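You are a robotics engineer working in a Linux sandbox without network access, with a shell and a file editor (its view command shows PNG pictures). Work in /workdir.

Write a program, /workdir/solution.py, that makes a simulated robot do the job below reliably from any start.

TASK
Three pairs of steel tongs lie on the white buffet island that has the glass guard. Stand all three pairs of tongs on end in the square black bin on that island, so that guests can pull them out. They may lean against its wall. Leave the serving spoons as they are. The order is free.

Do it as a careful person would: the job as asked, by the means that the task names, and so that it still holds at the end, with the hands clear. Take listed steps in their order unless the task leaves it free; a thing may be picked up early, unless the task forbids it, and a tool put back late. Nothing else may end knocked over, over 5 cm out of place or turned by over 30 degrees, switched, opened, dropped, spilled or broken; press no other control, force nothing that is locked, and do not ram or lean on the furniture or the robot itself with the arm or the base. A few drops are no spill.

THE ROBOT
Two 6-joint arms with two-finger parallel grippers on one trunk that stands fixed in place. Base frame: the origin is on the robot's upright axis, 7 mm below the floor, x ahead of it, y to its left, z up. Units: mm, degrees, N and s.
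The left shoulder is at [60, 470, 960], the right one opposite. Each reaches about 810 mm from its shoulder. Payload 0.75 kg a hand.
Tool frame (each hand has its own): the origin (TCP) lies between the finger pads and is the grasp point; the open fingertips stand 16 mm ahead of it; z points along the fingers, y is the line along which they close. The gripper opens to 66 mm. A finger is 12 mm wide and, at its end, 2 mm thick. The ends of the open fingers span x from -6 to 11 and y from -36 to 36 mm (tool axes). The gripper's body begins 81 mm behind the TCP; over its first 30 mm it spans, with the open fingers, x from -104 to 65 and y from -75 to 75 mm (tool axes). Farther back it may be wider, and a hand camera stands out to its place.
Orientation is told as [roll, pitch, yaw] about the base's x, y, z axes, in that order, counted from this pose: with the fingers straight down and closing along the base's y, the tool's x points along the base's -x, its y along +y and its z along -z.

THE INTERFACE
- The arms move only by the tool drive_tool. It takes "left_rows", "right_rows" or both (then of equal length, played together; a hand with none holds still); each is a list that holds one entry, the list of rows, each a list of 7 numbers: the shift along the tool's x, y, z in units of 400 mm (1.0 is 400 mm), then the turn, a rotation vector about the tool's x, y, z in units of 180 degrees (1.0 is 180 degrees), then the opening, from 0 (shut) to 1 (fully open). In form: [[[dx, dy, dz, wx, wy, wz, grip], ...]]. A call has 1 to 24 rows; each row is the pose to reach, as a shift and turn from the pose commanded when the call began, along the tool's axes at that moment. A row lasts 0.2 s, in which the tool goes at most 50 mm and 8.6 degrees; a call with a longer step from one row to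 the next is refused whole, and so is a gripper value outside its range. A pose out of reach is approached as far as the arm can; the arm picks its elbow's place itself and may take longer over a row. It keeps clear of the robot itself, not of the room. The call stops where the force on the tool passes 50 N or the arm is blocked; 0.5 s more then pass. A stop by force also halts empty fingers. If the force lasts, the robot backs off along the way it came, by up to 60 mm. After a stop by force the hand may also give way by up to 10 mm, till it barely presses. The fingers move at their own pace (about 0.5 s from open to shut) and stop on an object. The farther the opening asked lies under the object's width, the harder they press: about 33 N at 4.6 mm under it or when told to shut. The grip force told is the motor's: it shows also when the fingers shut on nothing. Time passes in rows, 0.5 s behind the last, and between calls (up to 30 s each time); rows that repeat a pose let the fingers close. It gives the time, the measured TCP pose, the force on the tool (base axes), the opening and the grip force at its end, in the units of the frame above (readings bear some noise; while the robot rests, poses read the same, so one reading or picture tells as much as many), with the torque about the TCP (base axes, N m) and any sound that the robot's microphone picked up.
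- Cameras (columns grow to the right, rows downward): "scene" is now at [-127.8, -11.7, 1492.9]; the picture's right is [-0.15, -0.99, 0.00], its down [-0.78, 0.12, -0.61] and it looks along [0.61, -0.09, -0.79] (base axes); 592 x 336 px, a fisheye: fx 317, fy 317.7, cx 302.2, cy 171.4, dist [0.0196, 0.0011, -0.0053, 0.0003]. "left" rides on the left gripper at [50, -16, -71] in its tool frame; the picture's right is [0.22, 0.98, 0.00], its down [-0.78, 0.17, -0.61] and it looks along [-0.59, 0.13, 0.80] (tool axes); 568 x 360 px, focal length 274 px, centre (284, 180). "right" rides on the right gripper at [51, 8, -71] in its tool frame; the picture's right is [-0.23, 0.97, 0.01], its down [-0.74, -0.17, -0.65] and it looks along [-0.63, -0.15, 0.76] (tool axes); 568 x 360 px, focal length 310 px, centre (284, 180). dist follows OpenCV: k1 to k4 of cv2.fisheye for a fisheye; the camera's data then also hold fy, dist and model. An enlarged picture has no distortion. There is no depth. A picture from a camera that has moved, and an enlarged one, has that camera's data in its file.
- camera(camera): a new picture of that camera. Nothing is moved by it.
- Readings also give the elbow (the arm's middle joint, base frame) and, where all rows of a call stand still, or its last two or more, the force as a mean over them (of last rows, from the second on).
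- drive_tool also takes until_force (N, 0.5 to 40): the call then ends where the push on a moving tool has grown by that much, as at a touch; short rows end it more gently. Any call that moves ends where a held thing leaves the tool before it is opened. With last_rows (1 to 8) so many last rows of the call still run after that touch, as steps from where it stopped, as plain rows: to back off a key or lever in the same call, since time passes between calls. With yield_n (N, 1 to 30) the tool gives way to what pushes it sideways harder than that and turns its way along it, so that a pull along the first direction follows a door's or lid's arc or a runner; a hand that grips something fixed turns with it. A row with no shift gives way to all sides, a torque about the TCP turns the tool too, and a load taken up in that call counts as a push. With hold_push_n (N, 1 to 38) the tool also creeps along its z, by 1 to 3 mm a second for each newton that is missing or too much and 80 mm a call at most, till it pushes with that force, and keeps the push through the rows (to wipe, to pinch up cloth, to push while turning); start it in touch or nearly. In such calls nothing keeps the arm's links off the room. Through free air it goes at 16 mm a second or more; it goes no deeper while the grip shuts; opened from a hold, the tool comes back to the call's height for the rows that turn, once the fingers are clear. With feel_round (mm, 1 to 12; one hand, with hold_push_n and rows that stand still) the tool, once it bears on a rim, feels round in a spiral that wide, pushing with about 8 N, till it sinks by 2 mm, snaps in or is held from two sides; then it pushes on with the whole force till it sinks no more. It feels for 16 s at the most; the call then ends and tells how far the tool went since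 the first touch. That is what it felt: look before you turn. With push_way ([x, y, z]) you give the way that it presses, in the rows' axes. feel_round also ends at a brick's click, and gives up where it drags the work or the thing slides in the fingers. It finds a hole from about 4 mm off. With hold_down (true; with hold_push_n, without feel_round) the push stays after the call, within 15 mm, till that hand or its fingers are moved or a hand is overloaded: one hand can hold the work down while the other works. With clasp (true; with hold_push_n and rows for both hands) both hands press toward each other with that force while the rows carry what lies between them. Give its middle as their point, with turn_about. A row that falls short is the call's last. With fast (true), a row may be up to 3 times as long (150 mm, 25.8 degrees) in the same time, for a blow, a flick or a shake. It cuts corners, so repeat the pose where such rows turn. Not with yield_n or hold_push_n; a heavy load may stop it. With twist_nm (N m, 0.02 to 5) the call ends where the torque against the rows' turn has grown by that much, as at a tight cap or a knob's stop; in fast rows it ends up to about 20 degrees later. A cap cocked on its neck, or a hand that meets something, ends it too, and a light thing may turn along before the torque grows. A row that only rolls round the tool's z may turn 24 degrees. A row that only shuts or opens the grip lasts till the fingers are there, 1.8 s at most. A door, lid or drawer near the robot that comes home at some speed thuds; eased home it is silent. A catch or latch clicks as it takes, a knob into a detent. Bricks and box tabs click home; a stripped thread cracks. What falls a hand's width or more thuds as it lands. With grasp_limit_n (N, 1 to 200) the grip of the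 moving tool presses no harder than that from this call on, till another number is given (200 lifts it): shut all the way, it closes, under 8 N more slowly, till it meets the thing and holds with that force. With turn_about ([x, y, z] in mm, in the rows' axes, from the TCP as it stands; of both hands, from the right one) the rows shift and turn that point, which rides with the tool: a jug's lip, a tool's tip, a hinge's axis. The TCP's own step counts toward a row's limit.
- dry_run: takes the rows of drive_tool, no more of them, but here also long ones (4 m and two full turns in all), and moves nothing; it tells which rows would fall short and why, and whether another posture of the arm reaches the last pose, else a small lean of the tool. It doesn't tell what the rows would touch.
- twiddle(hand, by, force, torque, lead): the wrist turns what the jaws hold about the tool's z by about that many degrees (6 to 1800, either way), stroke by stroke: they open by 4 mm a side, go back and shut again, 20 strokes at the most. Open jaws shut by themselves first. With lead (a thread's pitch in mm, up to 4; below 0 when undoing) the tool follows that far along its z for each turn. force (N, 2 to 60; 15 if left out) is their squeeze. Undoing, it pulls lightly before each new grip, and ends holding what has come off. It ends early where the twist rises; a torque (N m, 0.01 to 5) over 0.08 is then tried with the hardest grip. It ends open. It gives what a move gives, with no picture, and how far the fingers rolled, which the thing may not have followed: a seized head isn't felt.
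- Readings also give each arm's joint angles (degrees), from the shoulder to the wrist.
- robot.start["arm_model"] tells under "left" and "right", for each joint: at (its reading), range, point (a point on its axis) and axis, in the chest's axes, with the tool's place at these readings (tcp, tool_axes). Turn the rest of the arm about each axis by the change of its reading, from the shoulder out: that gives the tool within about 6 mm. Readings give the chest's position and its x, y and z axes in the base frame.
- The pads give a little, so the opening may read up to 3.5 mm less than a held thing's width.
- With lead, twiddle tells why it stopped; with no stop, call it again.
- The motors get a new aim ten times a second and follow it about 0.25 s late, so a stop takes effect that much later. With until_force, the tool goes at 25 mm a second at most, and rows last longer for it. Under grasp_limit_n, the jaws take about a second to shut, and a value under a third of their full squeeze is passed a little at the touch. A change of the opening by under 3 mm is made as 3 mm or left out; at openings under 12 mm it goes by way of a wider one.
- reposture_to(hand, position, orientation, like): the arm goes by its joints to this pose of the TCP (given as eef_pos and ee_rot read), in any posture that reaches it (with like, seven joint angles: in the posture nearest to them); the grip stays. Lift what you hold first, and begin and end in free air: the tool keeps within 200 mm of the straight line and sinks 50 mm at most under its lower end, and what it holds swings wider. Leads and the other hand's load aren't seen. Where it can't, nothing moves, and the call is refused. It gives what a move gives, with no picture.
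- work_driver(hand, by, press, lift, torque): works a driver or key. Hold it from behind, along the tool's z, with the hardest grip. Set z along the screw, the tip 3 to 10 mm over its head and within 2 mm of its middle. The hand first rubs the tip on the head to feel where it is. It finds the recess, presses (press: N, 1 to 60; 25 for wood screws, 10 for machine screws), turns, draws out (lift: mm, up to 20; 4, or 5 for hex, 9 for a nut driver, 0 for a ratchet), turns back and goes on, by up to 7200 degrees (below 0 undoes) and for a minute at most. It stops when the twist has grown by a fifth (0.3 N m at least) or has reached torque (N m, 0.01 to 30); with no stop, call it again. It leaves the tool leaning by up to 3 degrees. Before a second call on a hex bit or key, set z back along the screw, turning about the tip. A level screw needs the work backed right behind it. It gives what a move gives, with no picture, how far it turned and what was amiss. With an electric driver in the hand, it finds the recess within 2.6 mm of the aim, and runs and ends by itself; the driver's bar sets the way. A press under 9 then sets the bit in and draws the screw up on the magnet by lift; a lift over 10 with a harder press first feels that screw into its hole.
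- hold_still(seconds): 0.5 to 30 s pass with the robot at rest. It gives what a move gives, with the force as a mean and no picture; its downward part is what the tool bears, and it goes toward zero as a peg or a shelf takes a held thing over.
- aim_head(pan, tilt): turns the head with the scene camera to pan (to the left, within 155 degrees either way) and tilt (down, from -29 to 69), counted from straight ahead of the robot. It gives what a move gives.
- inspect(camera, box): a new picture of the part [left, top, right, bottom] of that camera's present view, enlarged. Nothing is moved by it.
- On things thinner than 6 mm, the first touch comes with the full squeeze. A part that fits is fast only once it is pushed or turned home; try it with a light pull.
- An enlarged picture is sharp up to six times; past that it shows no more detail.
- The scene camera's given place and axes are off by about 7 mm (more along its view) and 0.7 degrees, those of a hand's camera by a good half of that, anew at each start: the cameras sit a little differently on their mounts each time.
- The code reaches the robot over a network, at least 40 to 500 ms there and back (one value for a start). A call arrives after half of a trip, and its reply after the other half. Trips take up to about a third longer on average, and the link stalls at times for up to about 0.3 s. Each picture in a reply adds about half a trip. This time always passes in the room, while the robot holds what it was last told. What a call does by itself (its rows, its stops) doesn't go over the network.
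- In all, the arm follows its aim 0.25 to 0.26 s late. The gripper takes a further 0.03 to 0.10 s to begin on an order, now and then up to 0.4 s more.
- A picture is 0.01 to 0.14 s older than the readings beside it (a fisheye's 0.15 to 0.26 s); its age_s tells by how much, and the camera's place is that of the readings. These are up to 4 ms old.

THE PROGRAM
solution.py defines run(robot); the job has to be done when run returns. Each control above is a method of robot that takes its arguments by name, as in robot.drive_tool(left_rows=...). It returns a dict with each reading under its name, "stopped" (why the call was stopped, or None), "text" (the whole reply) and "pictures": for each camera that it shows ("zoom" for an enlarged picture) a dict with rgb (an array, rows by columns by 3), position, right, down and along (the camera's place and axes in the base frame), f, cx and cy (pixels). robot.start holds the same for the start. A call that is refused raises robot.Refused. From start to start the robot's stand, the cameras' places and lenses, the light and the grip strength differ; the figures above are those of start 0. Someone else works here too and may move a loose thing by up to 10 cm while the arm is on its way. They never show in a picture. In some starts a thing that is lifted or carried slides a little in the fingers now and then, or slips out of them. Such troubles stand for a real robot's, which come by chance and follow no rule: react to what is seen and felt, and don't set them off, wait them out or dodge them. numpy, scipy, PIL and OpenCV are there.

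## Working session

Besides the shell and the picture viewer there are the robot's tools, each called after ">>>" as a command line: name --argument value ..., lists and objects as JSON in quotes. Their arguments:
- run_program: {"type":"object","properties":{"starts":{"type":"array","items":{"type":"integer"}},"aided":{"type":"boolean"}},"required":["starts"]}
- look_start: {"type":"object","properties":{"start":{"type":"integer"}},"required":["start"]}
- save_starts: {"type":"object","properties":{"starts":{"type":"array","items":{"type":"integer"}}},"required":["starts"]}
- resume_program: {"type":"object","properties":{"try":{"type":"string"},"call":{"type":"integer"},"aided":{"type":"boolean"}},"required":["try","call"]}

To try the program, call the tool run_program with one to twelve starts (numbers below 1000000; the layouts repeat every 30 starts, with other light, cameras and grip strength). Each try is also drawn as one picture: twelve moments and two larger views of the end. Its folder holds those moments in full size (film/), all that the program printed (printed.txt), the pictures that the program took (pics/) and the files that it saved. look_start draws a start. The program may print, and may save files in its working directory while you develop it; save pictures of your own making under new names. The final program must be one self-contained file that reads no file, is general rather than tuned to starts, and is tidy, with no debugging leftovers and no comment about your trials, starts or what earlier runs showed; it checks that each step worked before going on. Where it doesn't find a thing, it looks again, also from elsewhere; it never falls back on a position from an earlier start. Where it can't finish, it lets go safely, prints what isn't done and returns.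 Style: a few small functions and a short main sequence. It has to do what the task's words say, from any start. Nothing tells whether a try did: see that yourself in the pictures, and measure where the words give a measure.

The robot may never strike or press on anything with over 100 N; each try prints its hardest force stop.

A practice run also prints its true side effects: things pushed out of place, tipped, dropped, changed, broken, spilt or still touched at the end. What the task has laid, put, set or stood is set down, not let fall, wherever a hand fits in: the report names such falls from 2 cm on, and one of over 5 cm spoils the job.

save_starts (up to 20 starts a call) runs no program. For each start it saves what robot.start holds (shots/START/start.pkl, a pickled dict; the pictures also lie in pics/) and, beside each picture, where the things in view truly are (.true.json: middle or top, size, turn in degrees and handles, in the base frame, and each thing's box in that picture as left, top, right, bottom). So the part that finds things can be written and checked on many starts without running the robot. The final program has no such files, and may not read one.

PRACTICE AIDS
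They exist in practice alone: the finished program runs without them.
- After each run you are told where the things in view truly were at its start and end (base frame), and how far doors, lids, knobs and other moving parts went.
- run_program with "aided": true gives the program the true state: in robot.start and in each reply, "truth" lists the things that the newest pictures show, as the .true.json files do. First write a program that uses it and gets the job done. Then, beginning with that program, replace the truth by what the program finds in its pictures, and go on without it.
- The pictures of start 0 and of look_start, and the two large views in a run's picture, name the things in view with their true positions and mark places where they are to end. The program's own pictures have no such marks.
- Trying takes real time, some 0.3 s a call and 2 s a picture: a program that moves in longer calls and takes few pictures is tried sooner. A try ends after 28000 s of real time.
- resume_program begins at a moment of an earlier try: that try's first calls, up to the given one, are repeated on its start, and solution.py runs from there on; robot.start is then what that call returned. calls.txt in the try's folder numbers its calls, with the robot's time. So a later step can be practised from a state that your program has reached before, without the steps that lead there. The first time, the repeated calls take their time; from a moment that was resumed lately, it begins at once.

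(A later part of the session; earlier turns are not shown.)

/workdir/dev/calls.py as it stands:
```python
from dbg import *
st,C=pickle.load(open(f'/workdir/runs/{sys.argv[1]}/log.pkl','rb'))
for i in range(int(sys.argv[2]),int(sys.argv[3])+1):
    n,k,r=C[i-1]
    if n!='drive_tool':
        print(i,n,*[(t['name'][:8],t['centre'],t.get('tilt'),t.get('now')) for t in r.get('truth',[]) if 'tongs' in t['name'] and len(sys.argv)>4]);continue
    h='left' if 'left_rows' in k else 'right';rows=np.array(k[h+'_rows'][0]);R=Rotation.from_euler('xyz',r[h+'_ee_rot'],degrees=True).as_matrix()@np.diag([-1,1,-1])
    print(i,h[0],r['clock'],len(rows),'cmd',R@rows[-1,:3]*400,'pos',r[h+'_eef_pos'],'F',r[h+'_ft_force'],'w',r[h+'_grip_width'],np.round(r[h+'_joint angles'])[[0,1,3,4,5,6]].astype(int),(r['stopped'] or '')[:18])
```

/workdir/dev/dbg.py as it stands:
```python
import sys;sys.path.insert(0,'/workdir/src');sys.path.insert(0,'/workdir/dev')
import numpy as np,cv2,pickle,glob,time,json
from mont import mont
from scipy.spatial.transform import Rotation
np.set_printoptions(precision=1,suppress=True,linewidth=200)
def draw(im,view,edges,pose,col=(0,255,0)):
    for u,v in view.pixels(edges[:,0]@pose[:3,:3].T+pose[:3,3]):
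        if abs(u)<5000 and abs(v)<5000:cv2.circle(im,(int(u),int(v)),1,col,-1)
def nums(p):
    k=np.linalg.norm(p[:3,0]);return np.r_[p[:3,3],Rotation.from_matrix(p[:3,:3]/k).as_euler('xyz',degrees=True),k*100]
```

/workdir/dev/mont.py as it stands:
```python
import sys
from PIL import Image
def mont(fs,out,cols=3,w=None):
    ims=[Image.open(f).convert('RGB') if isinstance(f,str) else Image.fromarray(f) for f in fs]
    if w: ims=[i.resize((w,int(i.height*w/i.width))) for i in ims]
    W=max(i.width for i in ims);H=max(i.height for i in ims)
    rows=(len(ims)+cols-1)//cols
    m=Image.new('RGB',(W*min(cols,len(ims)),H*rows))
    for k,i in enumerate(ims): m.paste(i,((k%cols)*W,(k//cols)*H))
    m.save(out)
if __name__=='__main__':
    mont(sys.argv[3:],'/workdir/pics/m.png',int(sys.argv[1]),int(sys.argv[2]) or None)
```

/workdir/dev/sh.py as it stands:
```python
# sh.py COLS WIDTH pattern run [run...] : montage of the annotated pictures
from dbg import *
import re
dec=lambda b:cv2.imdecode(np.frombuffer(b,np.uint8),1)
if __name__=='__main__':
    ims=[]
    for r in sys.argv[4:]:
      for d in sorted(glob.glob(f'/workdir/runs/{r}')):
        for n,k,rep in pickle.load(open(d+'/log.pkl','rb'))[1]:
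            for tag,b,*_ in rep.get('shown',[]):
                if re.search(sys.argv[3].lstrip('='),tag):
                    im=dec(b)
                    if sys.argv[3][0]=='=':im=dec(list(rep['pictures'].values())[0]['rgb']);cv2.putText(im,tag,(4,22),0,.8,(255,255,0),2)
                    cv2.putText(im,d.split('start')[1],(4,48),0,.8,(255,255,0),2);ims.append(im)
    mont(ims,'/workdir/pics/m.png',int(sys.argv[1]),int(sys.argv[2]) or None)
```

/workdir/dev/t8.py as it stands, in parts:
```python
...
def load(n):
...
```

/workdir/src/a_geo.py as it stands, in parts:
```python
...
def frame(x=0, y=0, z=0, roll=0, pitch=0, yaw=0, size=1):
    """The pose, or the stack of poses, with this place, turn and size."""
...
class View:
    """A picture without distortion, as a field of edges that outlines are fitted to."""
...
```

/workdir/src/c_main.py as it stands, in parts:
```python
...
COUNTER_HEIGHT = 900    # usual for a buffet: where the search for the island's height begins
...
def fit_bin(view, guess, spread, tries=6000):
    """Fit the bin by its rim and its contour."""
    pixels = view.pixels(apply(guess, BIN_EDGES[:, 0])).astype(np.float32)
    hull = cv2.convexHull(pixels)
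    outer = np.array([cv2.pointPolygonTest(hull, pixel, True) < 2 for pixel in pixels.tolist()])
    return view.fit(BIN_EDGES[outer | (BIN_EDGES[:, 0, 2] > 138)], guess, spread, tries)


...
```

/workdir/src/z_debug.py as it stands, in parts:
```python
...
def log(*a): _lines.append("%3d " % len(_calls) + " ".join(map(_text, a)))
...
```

```bash
cd /workdir/dev; python3 sh.py 4 480 '1[5-9]._(sight|above|held|down|inside)' '013_start16'; python3 calls.py 013_start16 155 187 t | cut -c1-260
```

```text
155 r 265.7 7 cmd [-0.1 -2.5  0. ] pos [369.8, 138.3, 913.3] F [2.4, 5.9, 6.9] w 57.7 [  66   48   51  -13   43 -163] 
156 r 267.8 7 cmd [-0.1  0.9 -0. ] pos [370.3, 139.1, 905.2] F [-5.4, -11.0, 8.1] w 57.4 [  66   49   51  -14   42 -162] 
157 r 269.8 7 cmd [-0.6  0.1 -0. ] pos [370.2, 139.1, 905.0] F [-8.5, -14.9, 7.7] w 57.7 [  66   49   51  -13   42 -163] 
158 r 272.2 7 cmd [0. 0. 0.] pos [377.3, 136.2, 905.2] F [-8.6, -24.4, 3.5] w 16.1 [  65   49   51  -14   42 -163] 
159 r 274.0 3 cmd [-5.4  4.6 54.3] pos [363.3, 140.8, 936.2] F [-10.5, -23.9, -6.2] w 16.1 [  66   49   44  -11   52 -165] 
160 r 275.0 2 cmd [ 6.2 -1.8 23.2] pos [367.0, 140.4, 938.2] F [11.2, 25.8, -2.5] w 16.1 [  66   49   44  -11   51 -165] 
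161 r 276.0 2 cmd [ 2.3 -1.8 21.2] pos [369.8, 139.2, 958.4] F [6.6, 15.9, -4.7] w 16.1 [  66   47   44  -12   51 -164] 
162 r 282.0 22 cmd [   5.7 -200.   -97.1] pos [392.2, 150.8, 1177.8] F [-1.0, 0.6, -10.3] w 16.1 [ 58  36  42  28  32 -60] 
163 r 284.7 10 cmd [   3.2 -141.4  -27.3] pos [484.6, 36.7, 1193.7] F [0.1, 1.2, -5.0] w 16.1 [51 33 34 -2 54  3] 
164 r 285.5 1 cmd [-0.3  6.1 -9.5] pos [481.8, 35.6, 1202.1] F [-17.6, -23.7, -17.4] w 16.1 [51 33 33 -4 55  4] 
165 r 286.3 1 cmd [  2.1   6.8 -18.1] pos [483.5, 41.9, 1187.4] F [-12.1, -16.8, -9.7] w 16.1 [51 34 33 -4 54  4] 
166 inspect ('pastry t', [548.0, 71.0, 977.0], 0, None) ('pastry t', [515.0, 57.0, 977.0], 0, None) ('pastry t', [530.0, 76.0, 1151.0], 65, None) ('tongs ar', [531.0, 95.0, 1145.0], None, 16.0) ('tongs ar', [487.0, 81.0, 961.0], None, -0.0) ('tongs ar', [521.0
167 camera ('pastry t', [548.0, 71.0, 977.0], 0, None) ('pastry t', [515.0, 57.0, 977.0], 0, None) ('pastry t', [530.0, 76.0, 1150.0], 65, None) ('tongs ar', [531.0, 95.0, 1144.0], None, 16.0) ('tongs ar', [487.0, 81.0, 961.0], None, -0.0) ('tongs ar', [521.0,
168 r 288.8 2 cmd [-5.5 -9.6  0.2] pos [480.3, 35.3, 1180.7] F [7.9, 10.3, 9.7] w 16.1 [53 34 32 -9 58  1] 
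169 r 289.6 1 cmd [-2.4 -2.8  6. ] pos [481.6, 37.7, 1165.7] F [23.6, 29.8, 16.0] w 16.1 [ 53  34  34 -10  57   1] 
170 r 290.6 2 cmd [-4.  -5.9 20.7] pos [475.9, 33.7, 1184.6] F [7.9, 11.3, 0.1] w 16.1 [ 53  33  35 -10  57   1] 
171 r 292.7 7 cmd [ 3.7  0.6 -0. ] pos [480.3, 32.4, 1168.0] F [20.6, 26.3, 11.8] w 16.1 [ 52  32  39 -10  54   1] 
172 r 294.7 7 cmd [ 1.1  3.9 -0. ] pos [481.7, 34.9, 1152.1] F [11.5, 13.1, 4.4] w 16.1 [ 52  32  42 -10  52   2] 
173 r 296.7 7 cmd [ 1.5  3.4 -0.1] pos [481.3, 36.2, 1140.2] F [12.8, 15.9, 8.6] w 15.8 [ 53  32  44 -10  52   2] 
174 r 298.7 7 cmd [ 3.7  4.1 -0. ] pos [481.7, 36.9, 1134.5] F [2.2, 1.4, 6.2] w 15.8 [ 53  32  44 -11  51   2] 
175 r 300.8 7 cmd [ 3.2  3.4 -0. ] pos [485.0, 40.2, 1120.6] F [3.2, 4.0, 9.5] w 15.8 [ 52  33  45 -10  50   2] 
176 r 302.8 7 cmd [ 1.7  2.1 -0.1] pos [486.8, 41.8, 1098.4] F [-4.4, -6.9, 3.0] w 15.8 [ 52  34  46 -10  49   2] 
177 r 304.8 7 cmd [ 1.7  2.5 -0. ] pos [489.6, 43.3, 1077.9] F [-1.3, -4.6, 4.7] w 15.8 [ 52  35  49 -11  48   3] 
178 r 306.8 7 cmd [ 0.7  3.  -0.1] pos [489.8, 45.6, 1059.9] F [-16.2, -22.3, -6.6] w 15.8 [ 52  36  49 -10  47   3] 
179 r 308.9 7 cmd [ 2.3  2.7 -0.1] pos [491.6, 48.3, 1038.6] F [-13.1, -17.5, -4.7] w 15.8 [ 52  38  50 -10  46   3] 
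180 r 310.9 7 cmd [0.5 0.  0. ] pos [492.7, 50.2, 1020.9] F [5.3, 6.1, 7.6] w 15.8 [ 52  38  54 -12  42   5] 
181 inspect ('pastry t', [553.0, 86.0, 980.0], 15, None) ('pastry t', [512.0, 60.0, 980.0], 3, None) ('pastry t', [537.0, 78.0, 1033.0], 109, None) ('tongs ar', [539.0, 97.0, 1038.0], None, 16.0) ('tongs ar', [485.0, 84.0, 961.0], None, -0.0) ('tongs ar', [525
182 r 313.7 8 cmd [0. 0. 0.] pos [491.5, 51.0, 1017.1] F [2.8, 3.4, 4.0] w 45.9 [ 52  38  54 -11  41   4] 
183 r 314.7 2 cmd [ 0.2  0.2 30. ] pos [490.4, 49.8, 1041.9] F [-15.5, -20.3, -8.1] w 45.9 [ 53  38  50 -10  46   3] 
184 r 316.4 5 cmd [-26.6 -23.9  64.5] pos [469.6, 29.6, 1089.3] F [18.6, 22.3, 6.5] w 45.9 [ 53  31  51 -10  52   2] 
185 r 321.4 21 cmd [-310.8 -209.1  382.6] pos [288.2, -478.9, 1160.0] F [1.4, 1.5, -8.1] w 45.9 [ -4 -21  92   2 110  -4] 
186 inspect ('pastry t', [544.0, 69.0, 977.0], 0, None) ('pastry t', [516.0, 59.0, 977.0], 0, None) ('pastry t', [544.0, 35.0, 965.0], 143, None)
187 inspect ('pastry t', [544.0, 69.0, 977.0], 0, None) ('pastry t', [516.0, 59.0, 977.0], 0, None) ('pastry t', [544.0, 35.0, 965.0], 143, None)
```

View /workdir/pics/m.png

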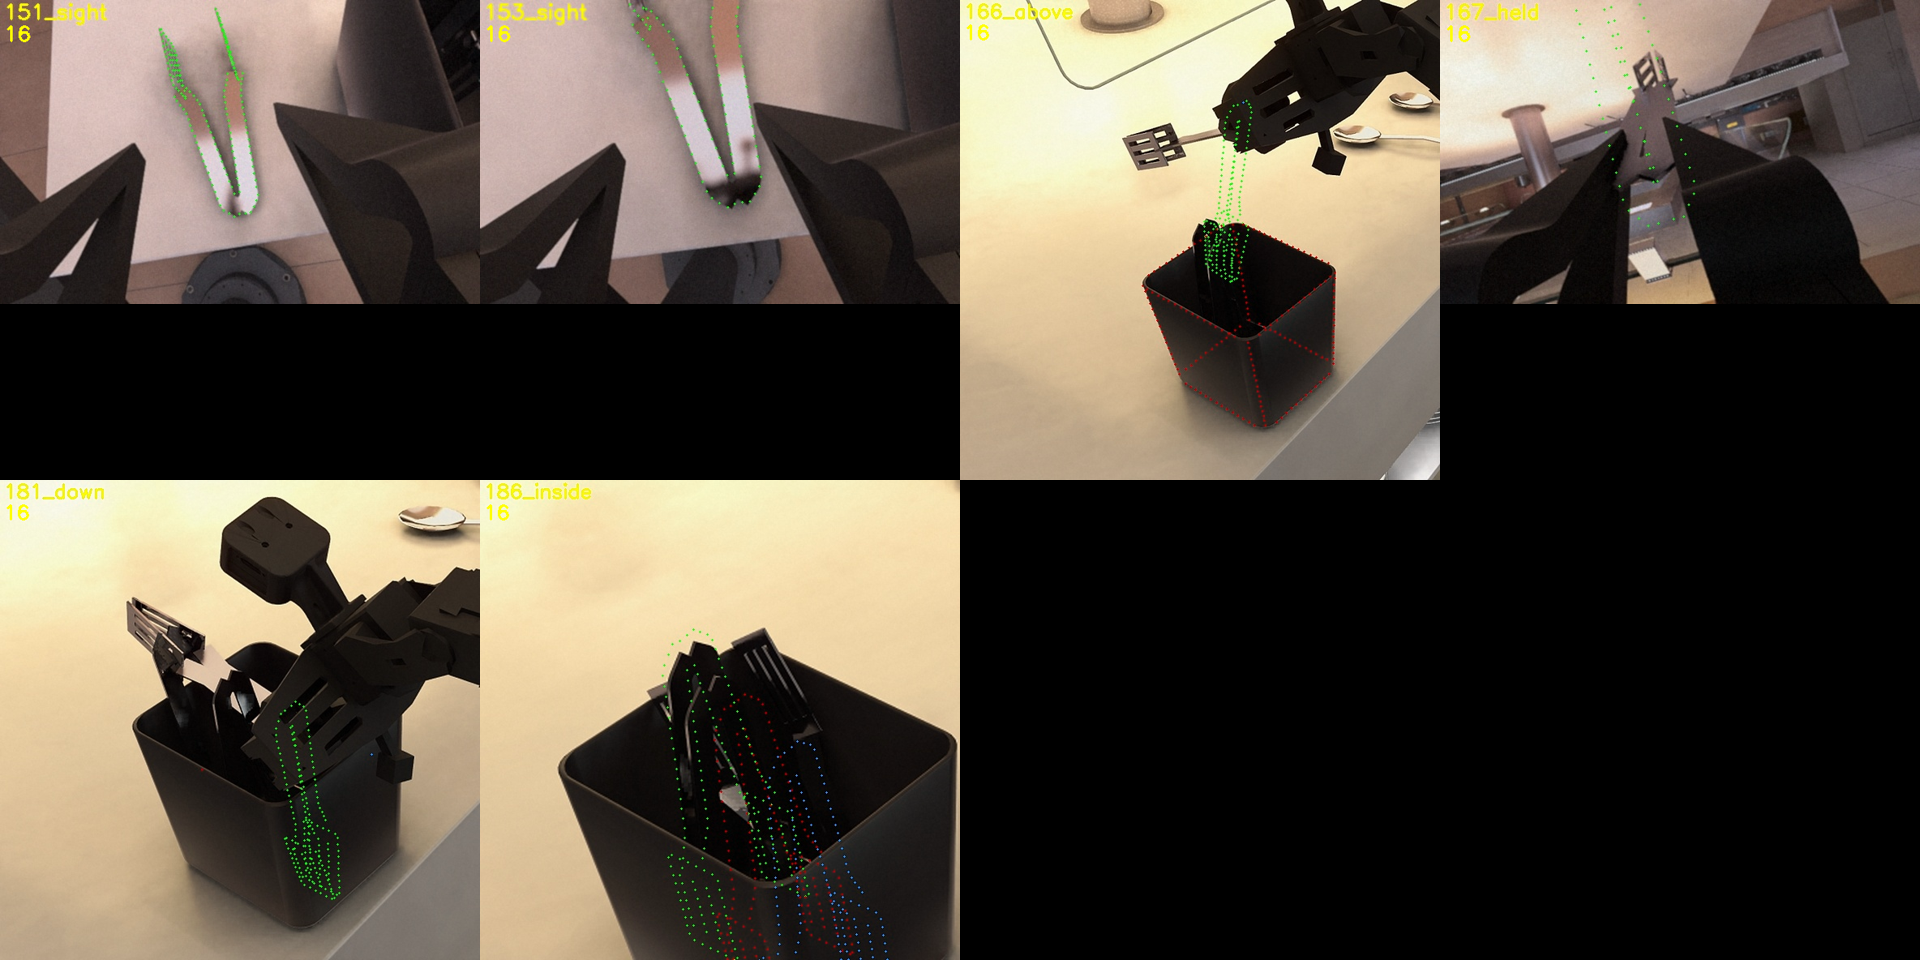

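```bash
cd /workdir/dev; python3 calls.py 013_start3 14 25 | cut -c1-170; grep -E "^ (1[0-9]|2[0-5]) " ../runs/013_start3/out.txt | cut -c1-120; echo; python3 calls.py 013_start9 94 108 | cut -c1-170;  grep -E "^ ?(9[0-9]|10[0-7]) " ../runs/013_start9/out.txt | cut -c1-120
cat > tr.py <<'E'
# tr.py RUN : changes of the true places
from dbg import *
for run in sys.argv[1:]:
    st,C=pickle.load(open(f'/workdir/runs/{run}/log.pkl','rb'));last=None
    print(run)
    for i,(n,k,r) in enumerate(C):
        if n!='inspect':continue
        T=[(t['name'][-3:],*map(int,t['centre']),int(t.get('yaw',t.get('turn',0)) or 0),t.get('tilt')) for t in r.get('truth',[]) if t['name'] in('pastry tongs','left peel bin') and abs(t['centre'][0]-500)<400 and abs(t['centre'][1])<700]
        if T!=last:print(i+1,*[t for t in T if not last or t not in last])
        last=T
E
python3 tr.py 013_start4 013_start6 013_start9
```

```text
14 l 17.6 2 cmd [0. 0. 0.] pos [379.2, 123.0, 923.0] F [2.9, -3.8, 7.3] w 2.7 [47 25 81  0 74 -2] 
15 l 18.6 2 cmd [ 1.3 -1.4 35.4] pos [378.3, 124.7, 942.4] F [-4.6, 5.0, -6.0] w 2.5 [47 26 77  0 80 -2] 
16 l 19.4 1 cmd [ 1.2 -2.  16.1] pos [380.2, 123.3, 950.7] F [-1.0, 1.8, -10.8] w 2.2 [47 25 76  0 80 -1] 
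17 l 23.3 16 cmd [137.2 -48.   11.1] pos [434.9, 257.6, 974.7] F [-13.9, 7.8, -5.4] w 2.2 [  29   14   88    1   76 -107] 
18 l 24.5 3 cmd [  1.3   1.3 -51.2] pos [441.3, 255.7, 939.0] F [4.2, -0.4, 19.3] w 2.4 [  29   17   91    0   70 -106] 
19 l 25.3 1 cmd [ -5.4   2.2 -15.6] pos [441.3, 256.1, 936.6] F [10.8, -3.9, 32.8] w 2.6 [  29   17   91    0   70 -106] 
20 l 26.1 1 cmd [ -5.5   1.8 -13.1] pos [440.4, 256.5, 935.2] F [10.2, -0.9, 36.6] w 2.6 [  29   17   92    0   70 -106] 
21 l 26.9 1 cmd [ -4.9   1.5 -11.6] pos [436.4, 256.0, 923.9] F [12.4, -1.8, 34.7] w 3.1 [  29   18   92    0   69 -106] 
22 l 27.8 3 cmd [0. 0. 0.] pos [431.5, 258.1, 913.5] F [-0.5, 0.5, 3.0] w 10.6 [  29   19   93    1   70 -106] stopped in row 1 (
23 l 29.6 6 cmd [ 3.  -1.4 79.9] pos [430.0, 258.5, 980.8] F [-1.1, 0.7, -9.4] w 29.6 [  30   16   84    0   83 -106] 
24 l 34.8 22 cmd [-125.  -178.4  145.8] pos [313.8, 438.6, 1133.0] F [-0.6, -1.2, -9.8] w 29.6 [  6 -18  95   1 103 -18] 
25 l 36.2 4 cmd [-34.   22.2  26.9] pos [288.7, 472.8, 1161.1] F [0.6, -1.4, -9.2] w 29.6 [ -2 -22  92   1 109  -2] 
 10 sight [-11 -21 0 -5 -1 -1 100] 0.78 172
 10 offset [17 0 -3]
 11 settled 1.00 [3 3 4] [0 1 0]
 12 sight [1 2 0 1 0 0 100] 0.81 161
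 12 offset [15 0 -3]
 13 settled 1.00 [0 1 1] [0 0 0]
 14 width 2.7
 16 settled 2 [0 -1 -8] [0 -1 1]
 21 settled 4 [1 -2 0] [1 0 0]
 22    ! S stops so far: 1, the hardest at 61 N|stopped in row 1 (left hand): the force on the tool passed its limit at 
 23    ! - stops so far: 1, the hardest at 61 N
 23 travel [0 0 0 0 -3 0] 27
 24    ! - stops so far: 1, the hardest at 61 N
 25    ! - stops so far: 1, the hardest at 61 N

94 l 205.3 2 cmd [  4.3  -4.1 -28.7] pos [478.2, 132.9, 936.9] F [10.1, -7.4, 4.1] w 39.8 [ 38  33  66   1  73 -13] 
95 l 206.5 1 cmd [ -3.6   1.4 -19.3] pos [476.4, 133.9, 925.9] F [3.6, -2.1, 6.3] w 39.8 [ 38  33  67   2  72 -13] 
96 l 207.7 1 cmd [-1.7  0.3 -8.3] pos [475.0, 135.1, 915.7] F [-2.8, 2.7, 3.0] w 39.8 [ 38  34  67   1  72 -13] 
97 l 209.3 2 cmd [0. 0. 0.] pos [474.3, 135.4, 914.2] F [-6.5, 4.8, 1.8] w 1.9 [ 38  34  67   1  72 -13] 
98 l 210.6 2 cmd [ 1.3 -1.9 38.3] pos [472.7, 135.8, 936.3] F [-7.7, 6.7, -6.8] w 1.9 [ 38  34  63   1  78 -13] 
99 l 211.7 1 cmd [ 2.  -1.5 16.3] pos [474.7, 133.9, 942.5] F [0.7, -0.3, -8.5] w 1.9 [ 38  34  62   1  79 -13] 
100 l 213.0 1 cmd [-0.   0.4 10. ] pos [475.6, 133.6, 954.4] F [10.6, -8.3, -2.6] w 1.9 [ 38  33  62   1  79 -13] 
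101 l 217.1 16 cmd [ 54.2 -30.1   0.9] pos [504.3, 189.3, 974.1] F [-23.6, 14.0, -8.3] w 1.9 [  30   36   53    6   90 -112] 
102 l 218.7 3 cmd [ -0.5  -0.1 -56.6] pos [508.8, 187.4, 933.5] F [8.8, -3.1, 16.1] w 2.0 [  30   38   56    6   86 -113] 
103 l 219.8 1 cmd [ -4.3   1.  -16. ] pos [509.2, 187.8, 932.0] F [14.7, -5.9, 26.9] w 1.9 [  30   38   57    6   85 -114] 
104 l 221.0 1 cmd [ -4.7   0.6 -14.5] pos [509.2, 187.8, 931.9] F [19.9, -7.8, 37.6] w 1.9 [  30   38   57    6   85 -114] 
105 l 222.2 1 cmd [ -4.7   0.6 -14.4] pos [508.4, 188.5, 932.1] F [-11.6, 6.9, -3.6] w 1.9 [  30   38   58    6   85 -114] stopped in row 1 (
106 l 224.1 3 cmd [0. 0. 0.] pos [508.4, 188.5, 932.1] F [-8.9, 4.2, -2.0] w 29.8 [  30   38   58    6   85 -114] 
107 l 226.2 6 cmd [ 1.8  4.5 79.8] pos [508.7, 192.0, 1016.8] F [-26.4, 15.5, -12.1] w 29.8 [  30   38   41    6  100 -113] 
108 l 231.7 22 cmd [-116.1 -262.7  138.7] pos [335.2, 424.6, 1133.9] F [14.7, -2.8, 8.0] w 29.8 [  8 -14  91   1 102 -18] 
 92 settled 3 [-3 1 -4] [0 -1 0]
 93 sight [-2 0 1 -1 -1 0 100] 0.82 164
 93 offset [-2 -1 -7]
 96 settled 3 [-1 -1 -2] [0 0 0]
 97 width 1.9
100 settled 3 [1 0 2] [0 0 0]
105    ! S stops so far: 1, the hardest at 50 N|stopped in row 1 (left hand): the force on the tool passed its limit at 
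105 settled 3 [-2 -3 15] [2 -1 0]
106    ! - stops so far: 1, the hardest at 50 N
107    ! - stops so far: 1, the hardest at 50 N
107 travel [0 0 0 0 -10 0] 27
013_start4
7 ('ngs', 409, 149, 922, 49, 95) ('bin', 524, 42, 973, -47, 0) ('ngs', 495, 203, 922, 49, 95) ('ngs', 631, 192, 922, 49, 95)
28 ('ngs', 348, 212, 922, -10, 95)
44 ('ngs', 544, 52, 1143, 136, 18)
55 ('ngs', 543, 61, 997, 139, 8)
60 ('ngs', 549, 55, 996, 141, 0)
77 ('ngs', 417, 191, 922, -40, 95)
92 ('ngs', 555, 50, 997, 141, 5) ('ngs', 526, 30, 1159, 138, 14)
104 ('ngs', 549, 56, 996, 143, 0) ('ngs', 534, 44, 997, 136, 11)
109 ('ngs', 553, 64, 996, 146, 0) ('ngs', 539, 33, 996, 134, 0)
128 ('ngs', 416, 186, 922, -42, 95)
145 ('ngs', 562, 51, 996, 153, 0) ('bin', 536, 26, 973, -40, 0) ('ngs', 552, 18, 996, 141, 0) ('ngs', 510, 19, 1150, 134, 12)
158 ('ngs', 514, 13, 997, 119, 12)
163 ('ngs', 558, 53, 996, 143, 0) ('ngs', 541, 28, 996, 115, 0) ('ngs', 522, -2, 996, 119, 0)
013_start6
7 ('ngs', 436, 33, 916, 47, 95) ('bin', 543, -67, 964, -41, 0) ('ngs', 517, 95, 916, 47, 95) ('ngs', 652, 78, 916, 47, 95)
25 ('ngs', 378, 161, 916, -38, 95)
41 ('ngs', 579, -34, 1132, 142, 23)
56 ('ngs', 557, -52, 987, 140, 8)
61 ('ngs', 565, -60, 986, 138, 0)
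81 ('ngs', 463, 142, 916, -44, 95)
98 ('ngs', 578, -70, 986, 148, 0) ('ngs', 545, -70, 1126, 142, 10)
110 ('ngs', 576, -61, 986, 140, 0) ('ngs', 545, -63, 987, 140, 9)
115 ('ngs', 569, -54, 986, 138, 0) ('ngs', 552, -69, 986, 138, 2)
134 ('ngs', 455, 130, 916, -44, 95)
151 ('ngs', 448, 142, 916, -42, 95)
167 ('ngs', 553, -60, 986, 133, 0) ('bin', 525, -69, 964, -46, 0) ('ngs', 535, -73, 986, 133, 2)
184 ('ngs', 554, -60, 986, 133, 0) ('ngs', 537, -74, 986, 133, 2) ('ngs', 519, -90, 1130, 155, 10)
197 ('ngs', 512, -84, 987, 166, 10)
202 ('ngs', 559, -59, 986, 143, 0) ('ngs', 545, -75, 986, 144, 2) ('ngs', 525, -89, 986, 166, 0)
013_start9
7 ('ngs', 425, 48, 907, 39, 95) ('bin', 517, -60, 954, -61, 0) ('ngs', 514, 98, 907, 39, 95) ('ngs', 645, 63, 907, 39, 95)
24 ('ngs', 381, 177, 907, -49, 95)
37 ('ngs', 384, 166, 907, -44, 95)
51 ('bin', 502, -65, 954, -58, 0)
67 ('ngs', 548, -48, 1115, 123, 7)
81 ('ngs', 537, -51, 977, 121, 11)
86 ('ngs', 545, -60, 975, 121, 0)
110 ('ngs', 462, 147, 907, -51, 95)
126 ('ngs', 544, -60, 975, 121, 0) ('ngs', 520, -60, 1123, 123, 9)
138 ('ngs', 515, -63, 977, 119, 12)
143 ('ngs', 551, -69, 975, 131, 0) ('ngs', 519, -74, 975, 120, 0)
161 ('ngs', 450, 157, 907, -48, 95)
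179 ('ngs', 488, -77, 1117, 121, 8)
190 ('ngs', 487, -79, 976, 121, 11)
195 ('ngs', 521, -76, 975, 124, 0) ('ngs', 495, -90, 975, 124, 0)
```

```bash
cd /workdir/dev; python3 calls.py 013_start4 128 145 | cut -c1-170; grep -E "^(12[89]|13[0-9]|14[0-5]) " ../runs/013_start4/out.txt | cut -c1-120; python3 sh.py 3 600 '(12[89]|13.|14.)_(sight|survey|above|held)' '013_start4'; python3 - <<'E'
import pickle
st,C=pickle.load(open('/workdir/runs/013_start4/log.pkl','rb'))
for i in range(127,146):
    for t in C[i][2].get('truth',[]):
        if 'bin' in t['name']: print(i+1,C[i][0],t['centre'])
E
```

```text
128 inspect
129 inspect
130 r 218.5 22 cmd [-191.2 -157.1 -215.9] pos [335.4, -174.9, 1061.3] F [-6.7, -9.5, -5.2] w 57.7 [ 51  -4  98  -8  67 -84] 
131 r 222.4 17 cmd [-185.   129.9 -195. ] pos [384.0, 120.3, 1037.4] F [-7.3, -18.8, -3.6] w 57.7 [  66   35   58  -26   38 -148] 
132 camera
133 r 224.3 5 cmd [ -4.5 -11.1 -79.2] pos [391.9, 126.7, 959.6] F [-12.9, -23.5, -3.2] w 57.7 [  64   46   46  -13   49 -160] 
134 camera
135 r 226.4 7 cmd [-4.7 -1.9  0.3] pos [387.6, 124.8, 939.2] F [-13.1, -24.9, -3.3] w 57.7 [  64   48   45  -11   52 -163] 
136 r 228.4 7 cmd [-0.4  0.1 -0. ] pos [387.7, 125.7, 922.8] F [1.6, 3.8, 5.6] w 57.7 [  64   49   47  -12   49 -163] 
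137 r 230.4 7 cmd [-0.5 -0.8 -0. ] pos [387.8, 125.7, 922.3] F [-5.3, -10.2, -1.2] w 57.4 [  64   49   47  -12   48 -163] 
138 r 232.3 7 cmd [-0.6 -0.8 -0. ] pos [387.5, 125.3, 922.3] F [-4.2, -6.4, 4.6] w 57.4 [  64   48   48  -12   48 -162] 
139 r 235.0 7 cmd [0. 0. 0.] pos [389.9, 122.4, 921.8] F [6.3, 11.1, 10.5] w 16.7 [  64   49   47  -12   49 -162] 
140 r 236.1 3 cmd [-2.2  2.8 48.6] pos [386.8, 124.4, 962.6] F [-11.7, -25.8, -4.9] w 16.7 [  64   49   39  -10   58 -164] 
141 r 242.0 22 cmd [ -36.8 -223.4  -91.3] pos [414.4, 131.6, 1175.3] F [0.9, 2.2, -8.3] w 16.7 [ 55  34  44  29  32 -54] 
142 r 244.4 9 cmd [   7.7 -139.1  -20. ] pos [504.1, 21.3, 1187.5] F [-3.4, -3.2, -9.3] w 16.7 [48 34 34 -2 54  3] 
143 r 245.3 2 cmd [-2.3 -7.2 20.6] pos [505.0, 14.8, 1199.9] F [2.2, 3.5, -7.5] w 16.7 [48 34 32 -4 56  4] 
144 r 246.1 1 cmd [-2.9 -1.1  8.1] pos [502.2, 12.0, 1212.7] F [22.0, 24.0, 14.5] w 16.7 [48 32 32 -4 55  4] 
145 inspect
129 bin [527 43 909 0 0 134 93] 0.74
129 lying [183 128 0 0 0 88 94] 0.73
129 direct 23
129 travel [-3 1 0 6 -2 1] 28
131 settled 0.00 [2 -4 1] [1 0 0]
132 sight [0 -8 -2 -1 2 2 100] 0.77 194
132 offset [11 -8 -2]
133 settled 1.00 [-3 3 0] [0 -1 1]
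134 sight [-3 6 -3 -1 1 1 100] 0.91 82
134 offset [5 -5 -4]
135 creep [0 0 19] 20 [-13 -25 -3]
136 creep [1 1 2] 16 [2 4 6]
137 creep [1 1 2] 0.50 [-5 -10 -1]
138 creep [0 0 2] 0.00 [-4 -6 5]
138 lowered [0 0 2]
139    ! - heard: thud
139 width 17
140 settled 1.00 [5 0 -6] [0 1 0]
140 stand plan right [-2 26 0 0 5 0] 9
140 travel [-10 0 12 37 -26 2] 19
144 settled 2 [3 1 4] [0 0 0]
145 bin [541 26 908 0 0 140 93] 0.73
145 in hand [-5 -1 -1 1 -2 1 100] 0.49 17
128 inspect [524.0, 42.0, 973.0]
129 inspect [524.0, 42.0, 973.0]
130 drive_tool [524.0, 42.0, 973.0]
131 drive_tool [524.0, 42.0, 973.0]
132 camera [524.0, 42.0, 973.0]
133 drive_tool [524.0, 42.0, 973.0]
134 camera [524.0, 42.0, 973.0]
135 drive_tool [524.0, 42.0, 973.0]
136 drive_tool [524.0, 42.0, 973.0]
137 drive_tool [524.0, 42.0, 973.0]
138 drive_tool [524.0, 42.0, 973.0]
139 drive_tool [524.0, 42.0, 973.0]
140 drive_tool [524.0, 42.0, 973.0]
141 drive_tool [524.0, 42.0, 973.0]
142 drive_tool [536.0, 26.0, 973.0]
143 drive_tool [536.0, 26.0, 973.0]
144 drive_tool [536.0, 26.0, 973.0]
145 inspect [536.0, 26.0, 973.0]
146 camera [536.0, 26.0, 973.0]
```

View /workdir/pics/m.png

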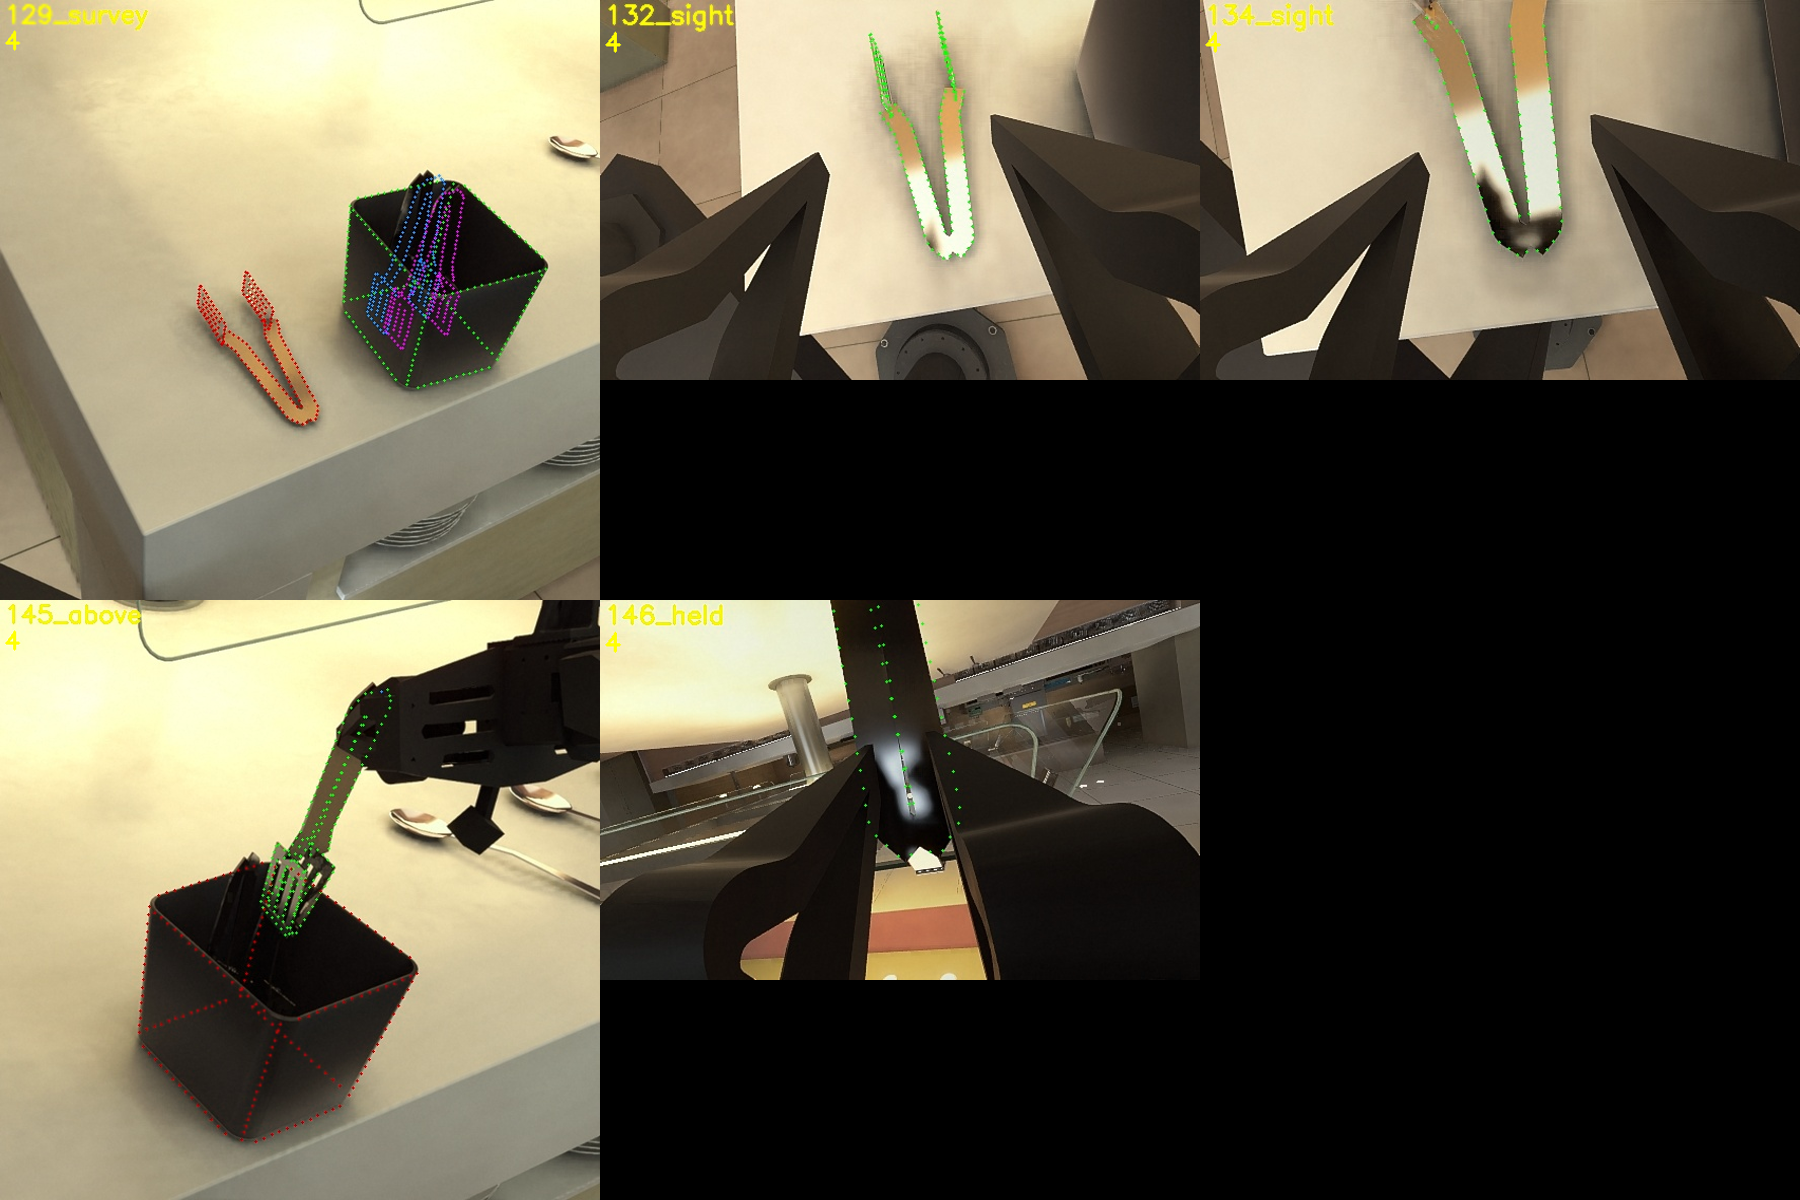

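```bash
cd /workdir/dev; cat > t11.py <<'E'
from dbg import *
from c_main import *
dec=lambda p:{**p,'rgb':cv2.imdecode(np.frombuffer(p['rgb'],np.uint8),1)}
st,C=pickle.load(open('/workdir/runs/013_start7/log.pkl','rb'))
v=View(dec(C[6][2]['pictures']['zoom']));print(v.rgb.shape)
grey = np.log(v.rgb.mean(2) + 20)
dark = cv2.blur(grey, (150, 150)) - cv2.blur(grey, (60, 60))
for _ in range(4):
    _,val,_,spot=cv2.minMaxLoc(dark);cv2.circle(dark, spot, 80, 0, -1)
    ray = inv(v.lens) @ [*spot, 1]
    x, y, _ = v.eye + ray * (COUNTER_HEIGHT + 70 - v.eye[2]) / ray[2]
    print(spot,val,x,y,[round(float(fit_bin(v, frame(x, y, COUNTER_HEIGHT, yaw=yaw, size=size), (50, 50, 0, 0, 0, 20, 0.1))[1]),2) for yaw in range(0, 180, 30) for size in (0.87, 1)])
for yaw in (0,90):
  p,m=fit_bin(v, frame(440,-380,900,yaw=yaw,size=.97),(30,30,0,0,0,10,.1));print(nums(p),m)
print(C[5][2]['head pan, tilt'],C[6][2]['head pan, tilt'],C[4][2]['head pan, tilt'],st['head pan, tilt'],C[6][2]['pictures']['zoom']['along'],C[5][2]['pictures']['scene']['along'])
E
python3 t11.py; cd ..; echo sight; cat runs/01[123]*/out.txt | grep " sight" | awk '{print $(NF-1)}' | sort -n | head -12 | xargs; for d in runs/01[123]*; do grep offset $d/out.txt | awk 'NR%2==1{printf "%s %s %s ", $3,$4,$5}'; echo; done
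```

```text
(592, 592, 3)
(449, 283) 1.0844100820951983 514.0983996302843 -420.88472052815905 [0.29, 0.32, 0.2, 0.24, 0.22, 0.23, 0.27, 0.32, 0.22, 0.32, 0.19, 0.22]
(584, 228) 1.007727298586881 648.1306107280275 -802.5454860958009 [0.28, 0.26, 0.25, 0.25, 0.26, 0.25, 0.28, 0.24, 0.24, 0.24, 0.27, 0.24]
(74, 591) 0.40156537084673305 100.60540215015466 177.62291222783014 [0.25, 0.19, 0.19, 0.21, 0.17, 0.17, 0.18, 0.19, 0.21, 0.25, 0.19, 0.16]
(591, 503) 0.30798049418737783 90.17366234038785 -406.05899180921836 [0.32, 0.25, 0.28, 0.24, 0.23, 0.23, 0.32, 0.25, 0.27, 0.24, 0.26, 0.23]
[ 442.9 -380.8  900.     0.     0.    -2.9   94. ] 0.49074066
[ 451.  -382.9  900.     0.     0.    89.2   98.3] 0.7119713
sight
0.58 0.61 0.62 0.64 0.65 0.66 0.67 0.67 0.67 0.67 0.68 0.68
[-4 -2 -5] [-1 4 5] [-3 5 -1] 
[10 4 3] [14 4 -1] [25 13 -6] [19 9 -6] [7 2 9] [13 4 -1] 
[6 -1 -5] [1 -7 -2] [0 -4 -9] [6 -2 -4] [0 -5 -2] [2 -2 -3] 
[-4 9 -4] [-6 17 7] [-5 9 -8] [-7 17 2] [-7 6 -10] [-3 2 -1] 
[-1 5 -9] [-4 12 5] [-1 22 9] [-4 15 7] [-10 14 1] [-3 13 8] 
[-5 -2 2] [-5 2 6] [-3 0 2] [-2 9 12] [-3 2 2] [-3 1 8] 
[7 12 -4] [2 19 -1] [2 7 4] [5 18 0] [1 10 -6] [-5 21 -1] 
[-23 18 0] [-24 26 5] [-26 18 -4] [-33 27 9] [-28 15 0] [-30 26 8] 
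[9 10 -5] [10 10 -4] [5 9 -12] [8 8 -2] [6 10 -6] [10 10 -3] 
[4 5 -13] [1 7 -6] [0 -1 -12] [1 10 1] [-3 -2 -13] [1 11 2] 
[2 -6 -4] [-12 -16 -8] [0 6 -2] [2 -4 -6] [-5 10 5] [0 -2 -2] [-3 11 6] 
[17 0 -3] [12 2 4] [16 -1 -6] [14 3 6] [7 -8 -6] [12 0 6] 
[1 -5 -5] [4 -5 -8] [-1 -6 -8] [10 -9 -4] [0 -5 -3] [11 -8 -2] 
[20 11 -3] [20 14 -7] [18 6 5] [21 9 -1] [17 11 6] [21 10 -3] [17 10 6] 
[-3 -4 -11] [-2 14 7] [0 1 -10] [-1 12 7] [-1 6 -4] [-3 13 5] [-4 12 6] 

[7 -7 -2] [2 7 7] [-1 3 2] [0 9 11] [0 4 3] [0 11 13] 
[-2 -1 -6] [2 0 -1] [5 -1 -3] [-3 1 -8] [2 1 -3] [-7 -2 -6] [2 3 -1] Traceback (most recent call last):
  File "/workdir/dev/t11.py", line 15, in <module>
    print(C[5][2]['head pan, tilt'],C[6][2]['head pan, tilt'],C[4][2]['head pan, tilt'],st['head pan, tilt'],C[6][2]['pictures']['zoom']['along'],C[5][2]['pictures']['scene']['along'])
          ~~~~~~~^^^^^^^^^^^^^^^^^^
KeyError: 'head pan, tilt'
```

```bash
cd /workdir/dev; cat > t11.py <<'E'
from dbg import *
from c_main import *
dec=lambda p:{**p,'rgb':cv2.imdecode(np.frombuffer(p['rgb'],np.uint8),1)}
for d in sorted(glob.glob('/workdir/runs/01[123]*')):
    st,C=pickle.load(open(d+'/log.pkl','rb'))
    v=View(dec(C[6][2]['pictures']['zoom']))
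    b=np.array([t['centre'] for t in C[6][2]['truth'] if 'bin' in t['name']][0])
    grey = np.log(v.rgb.mean(2) + 20)
    out=[]
    for dark in (cv2.blur(grey, (150, 150)) - cv2.blur(grey, (60, 60)), cv2.blur(cv2.morphologyEx(cv2.blur(grey,(9,9)),cv2.MORPH_BLACKHAT,np.ones((141,141))),(80,80)), cv2.blur(grey, (300, 300)) - cv2.blur(grey, (80, 80))):
        es=[]
        for _ in range(5):
            _,val,_,spot=cv2.minMaxLoc(dark);cv2.circle(dark, spot, 80, 0, -1)
            ray = inv(v.lens) @ [*spot, 1]
            es.append(norm((v.eye + ray * (COUNTER_HEIGHT + 70 - v.eye[2]) / ray[2]-b)[:2]))
        out.append((int(np.argmin(es)),int(min(es))))
    print(d[-11:],out)
E
python3 t11.py
```

```text
/011_start1 [(0, 65), (0, 28), (0, 25)]
/012_start0 [(0, 13), (0, 18), (0, 24)]
012_start13 [(0, 15), (0, 15), (0, 9)]
012_start14 [(0, 48), (0, 12), (0, 10)]
012_start19 [(0, 37), (0, 16), (0, 15)]
/012_start2 [(0, 11), (0, 12), (0, 17)]
013_start10 [(0, 48), (0, 13), (0, 9)]
013_start11 [(0, 50), (0, 24), (0, 22)]
013_start12 [(0, 32), (0, 7), (0, 7)]
013_start15 [(0, 33), (0, 7), (0, 6)]
013_start16 [(0, 4), (0, 18), (0, 21)]
/013_start3 [(0, 41), (0, 6), (0, 3)]
/013_start4 [(0, 62), (0, 31), (0, 27)]
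/013_start5 [(0, 13), (0, 18), (0, 22)]
/013_start6 [(0, 37), (0, 8), (0, 3)]
/013_start7 [(0, 101), (0, 48), (0, 47)]
/013_start8 [(0, 1), (0, 30), (0, 30)]
/013_start9 [(0, 13), (0, 7), (0, 13)]
```

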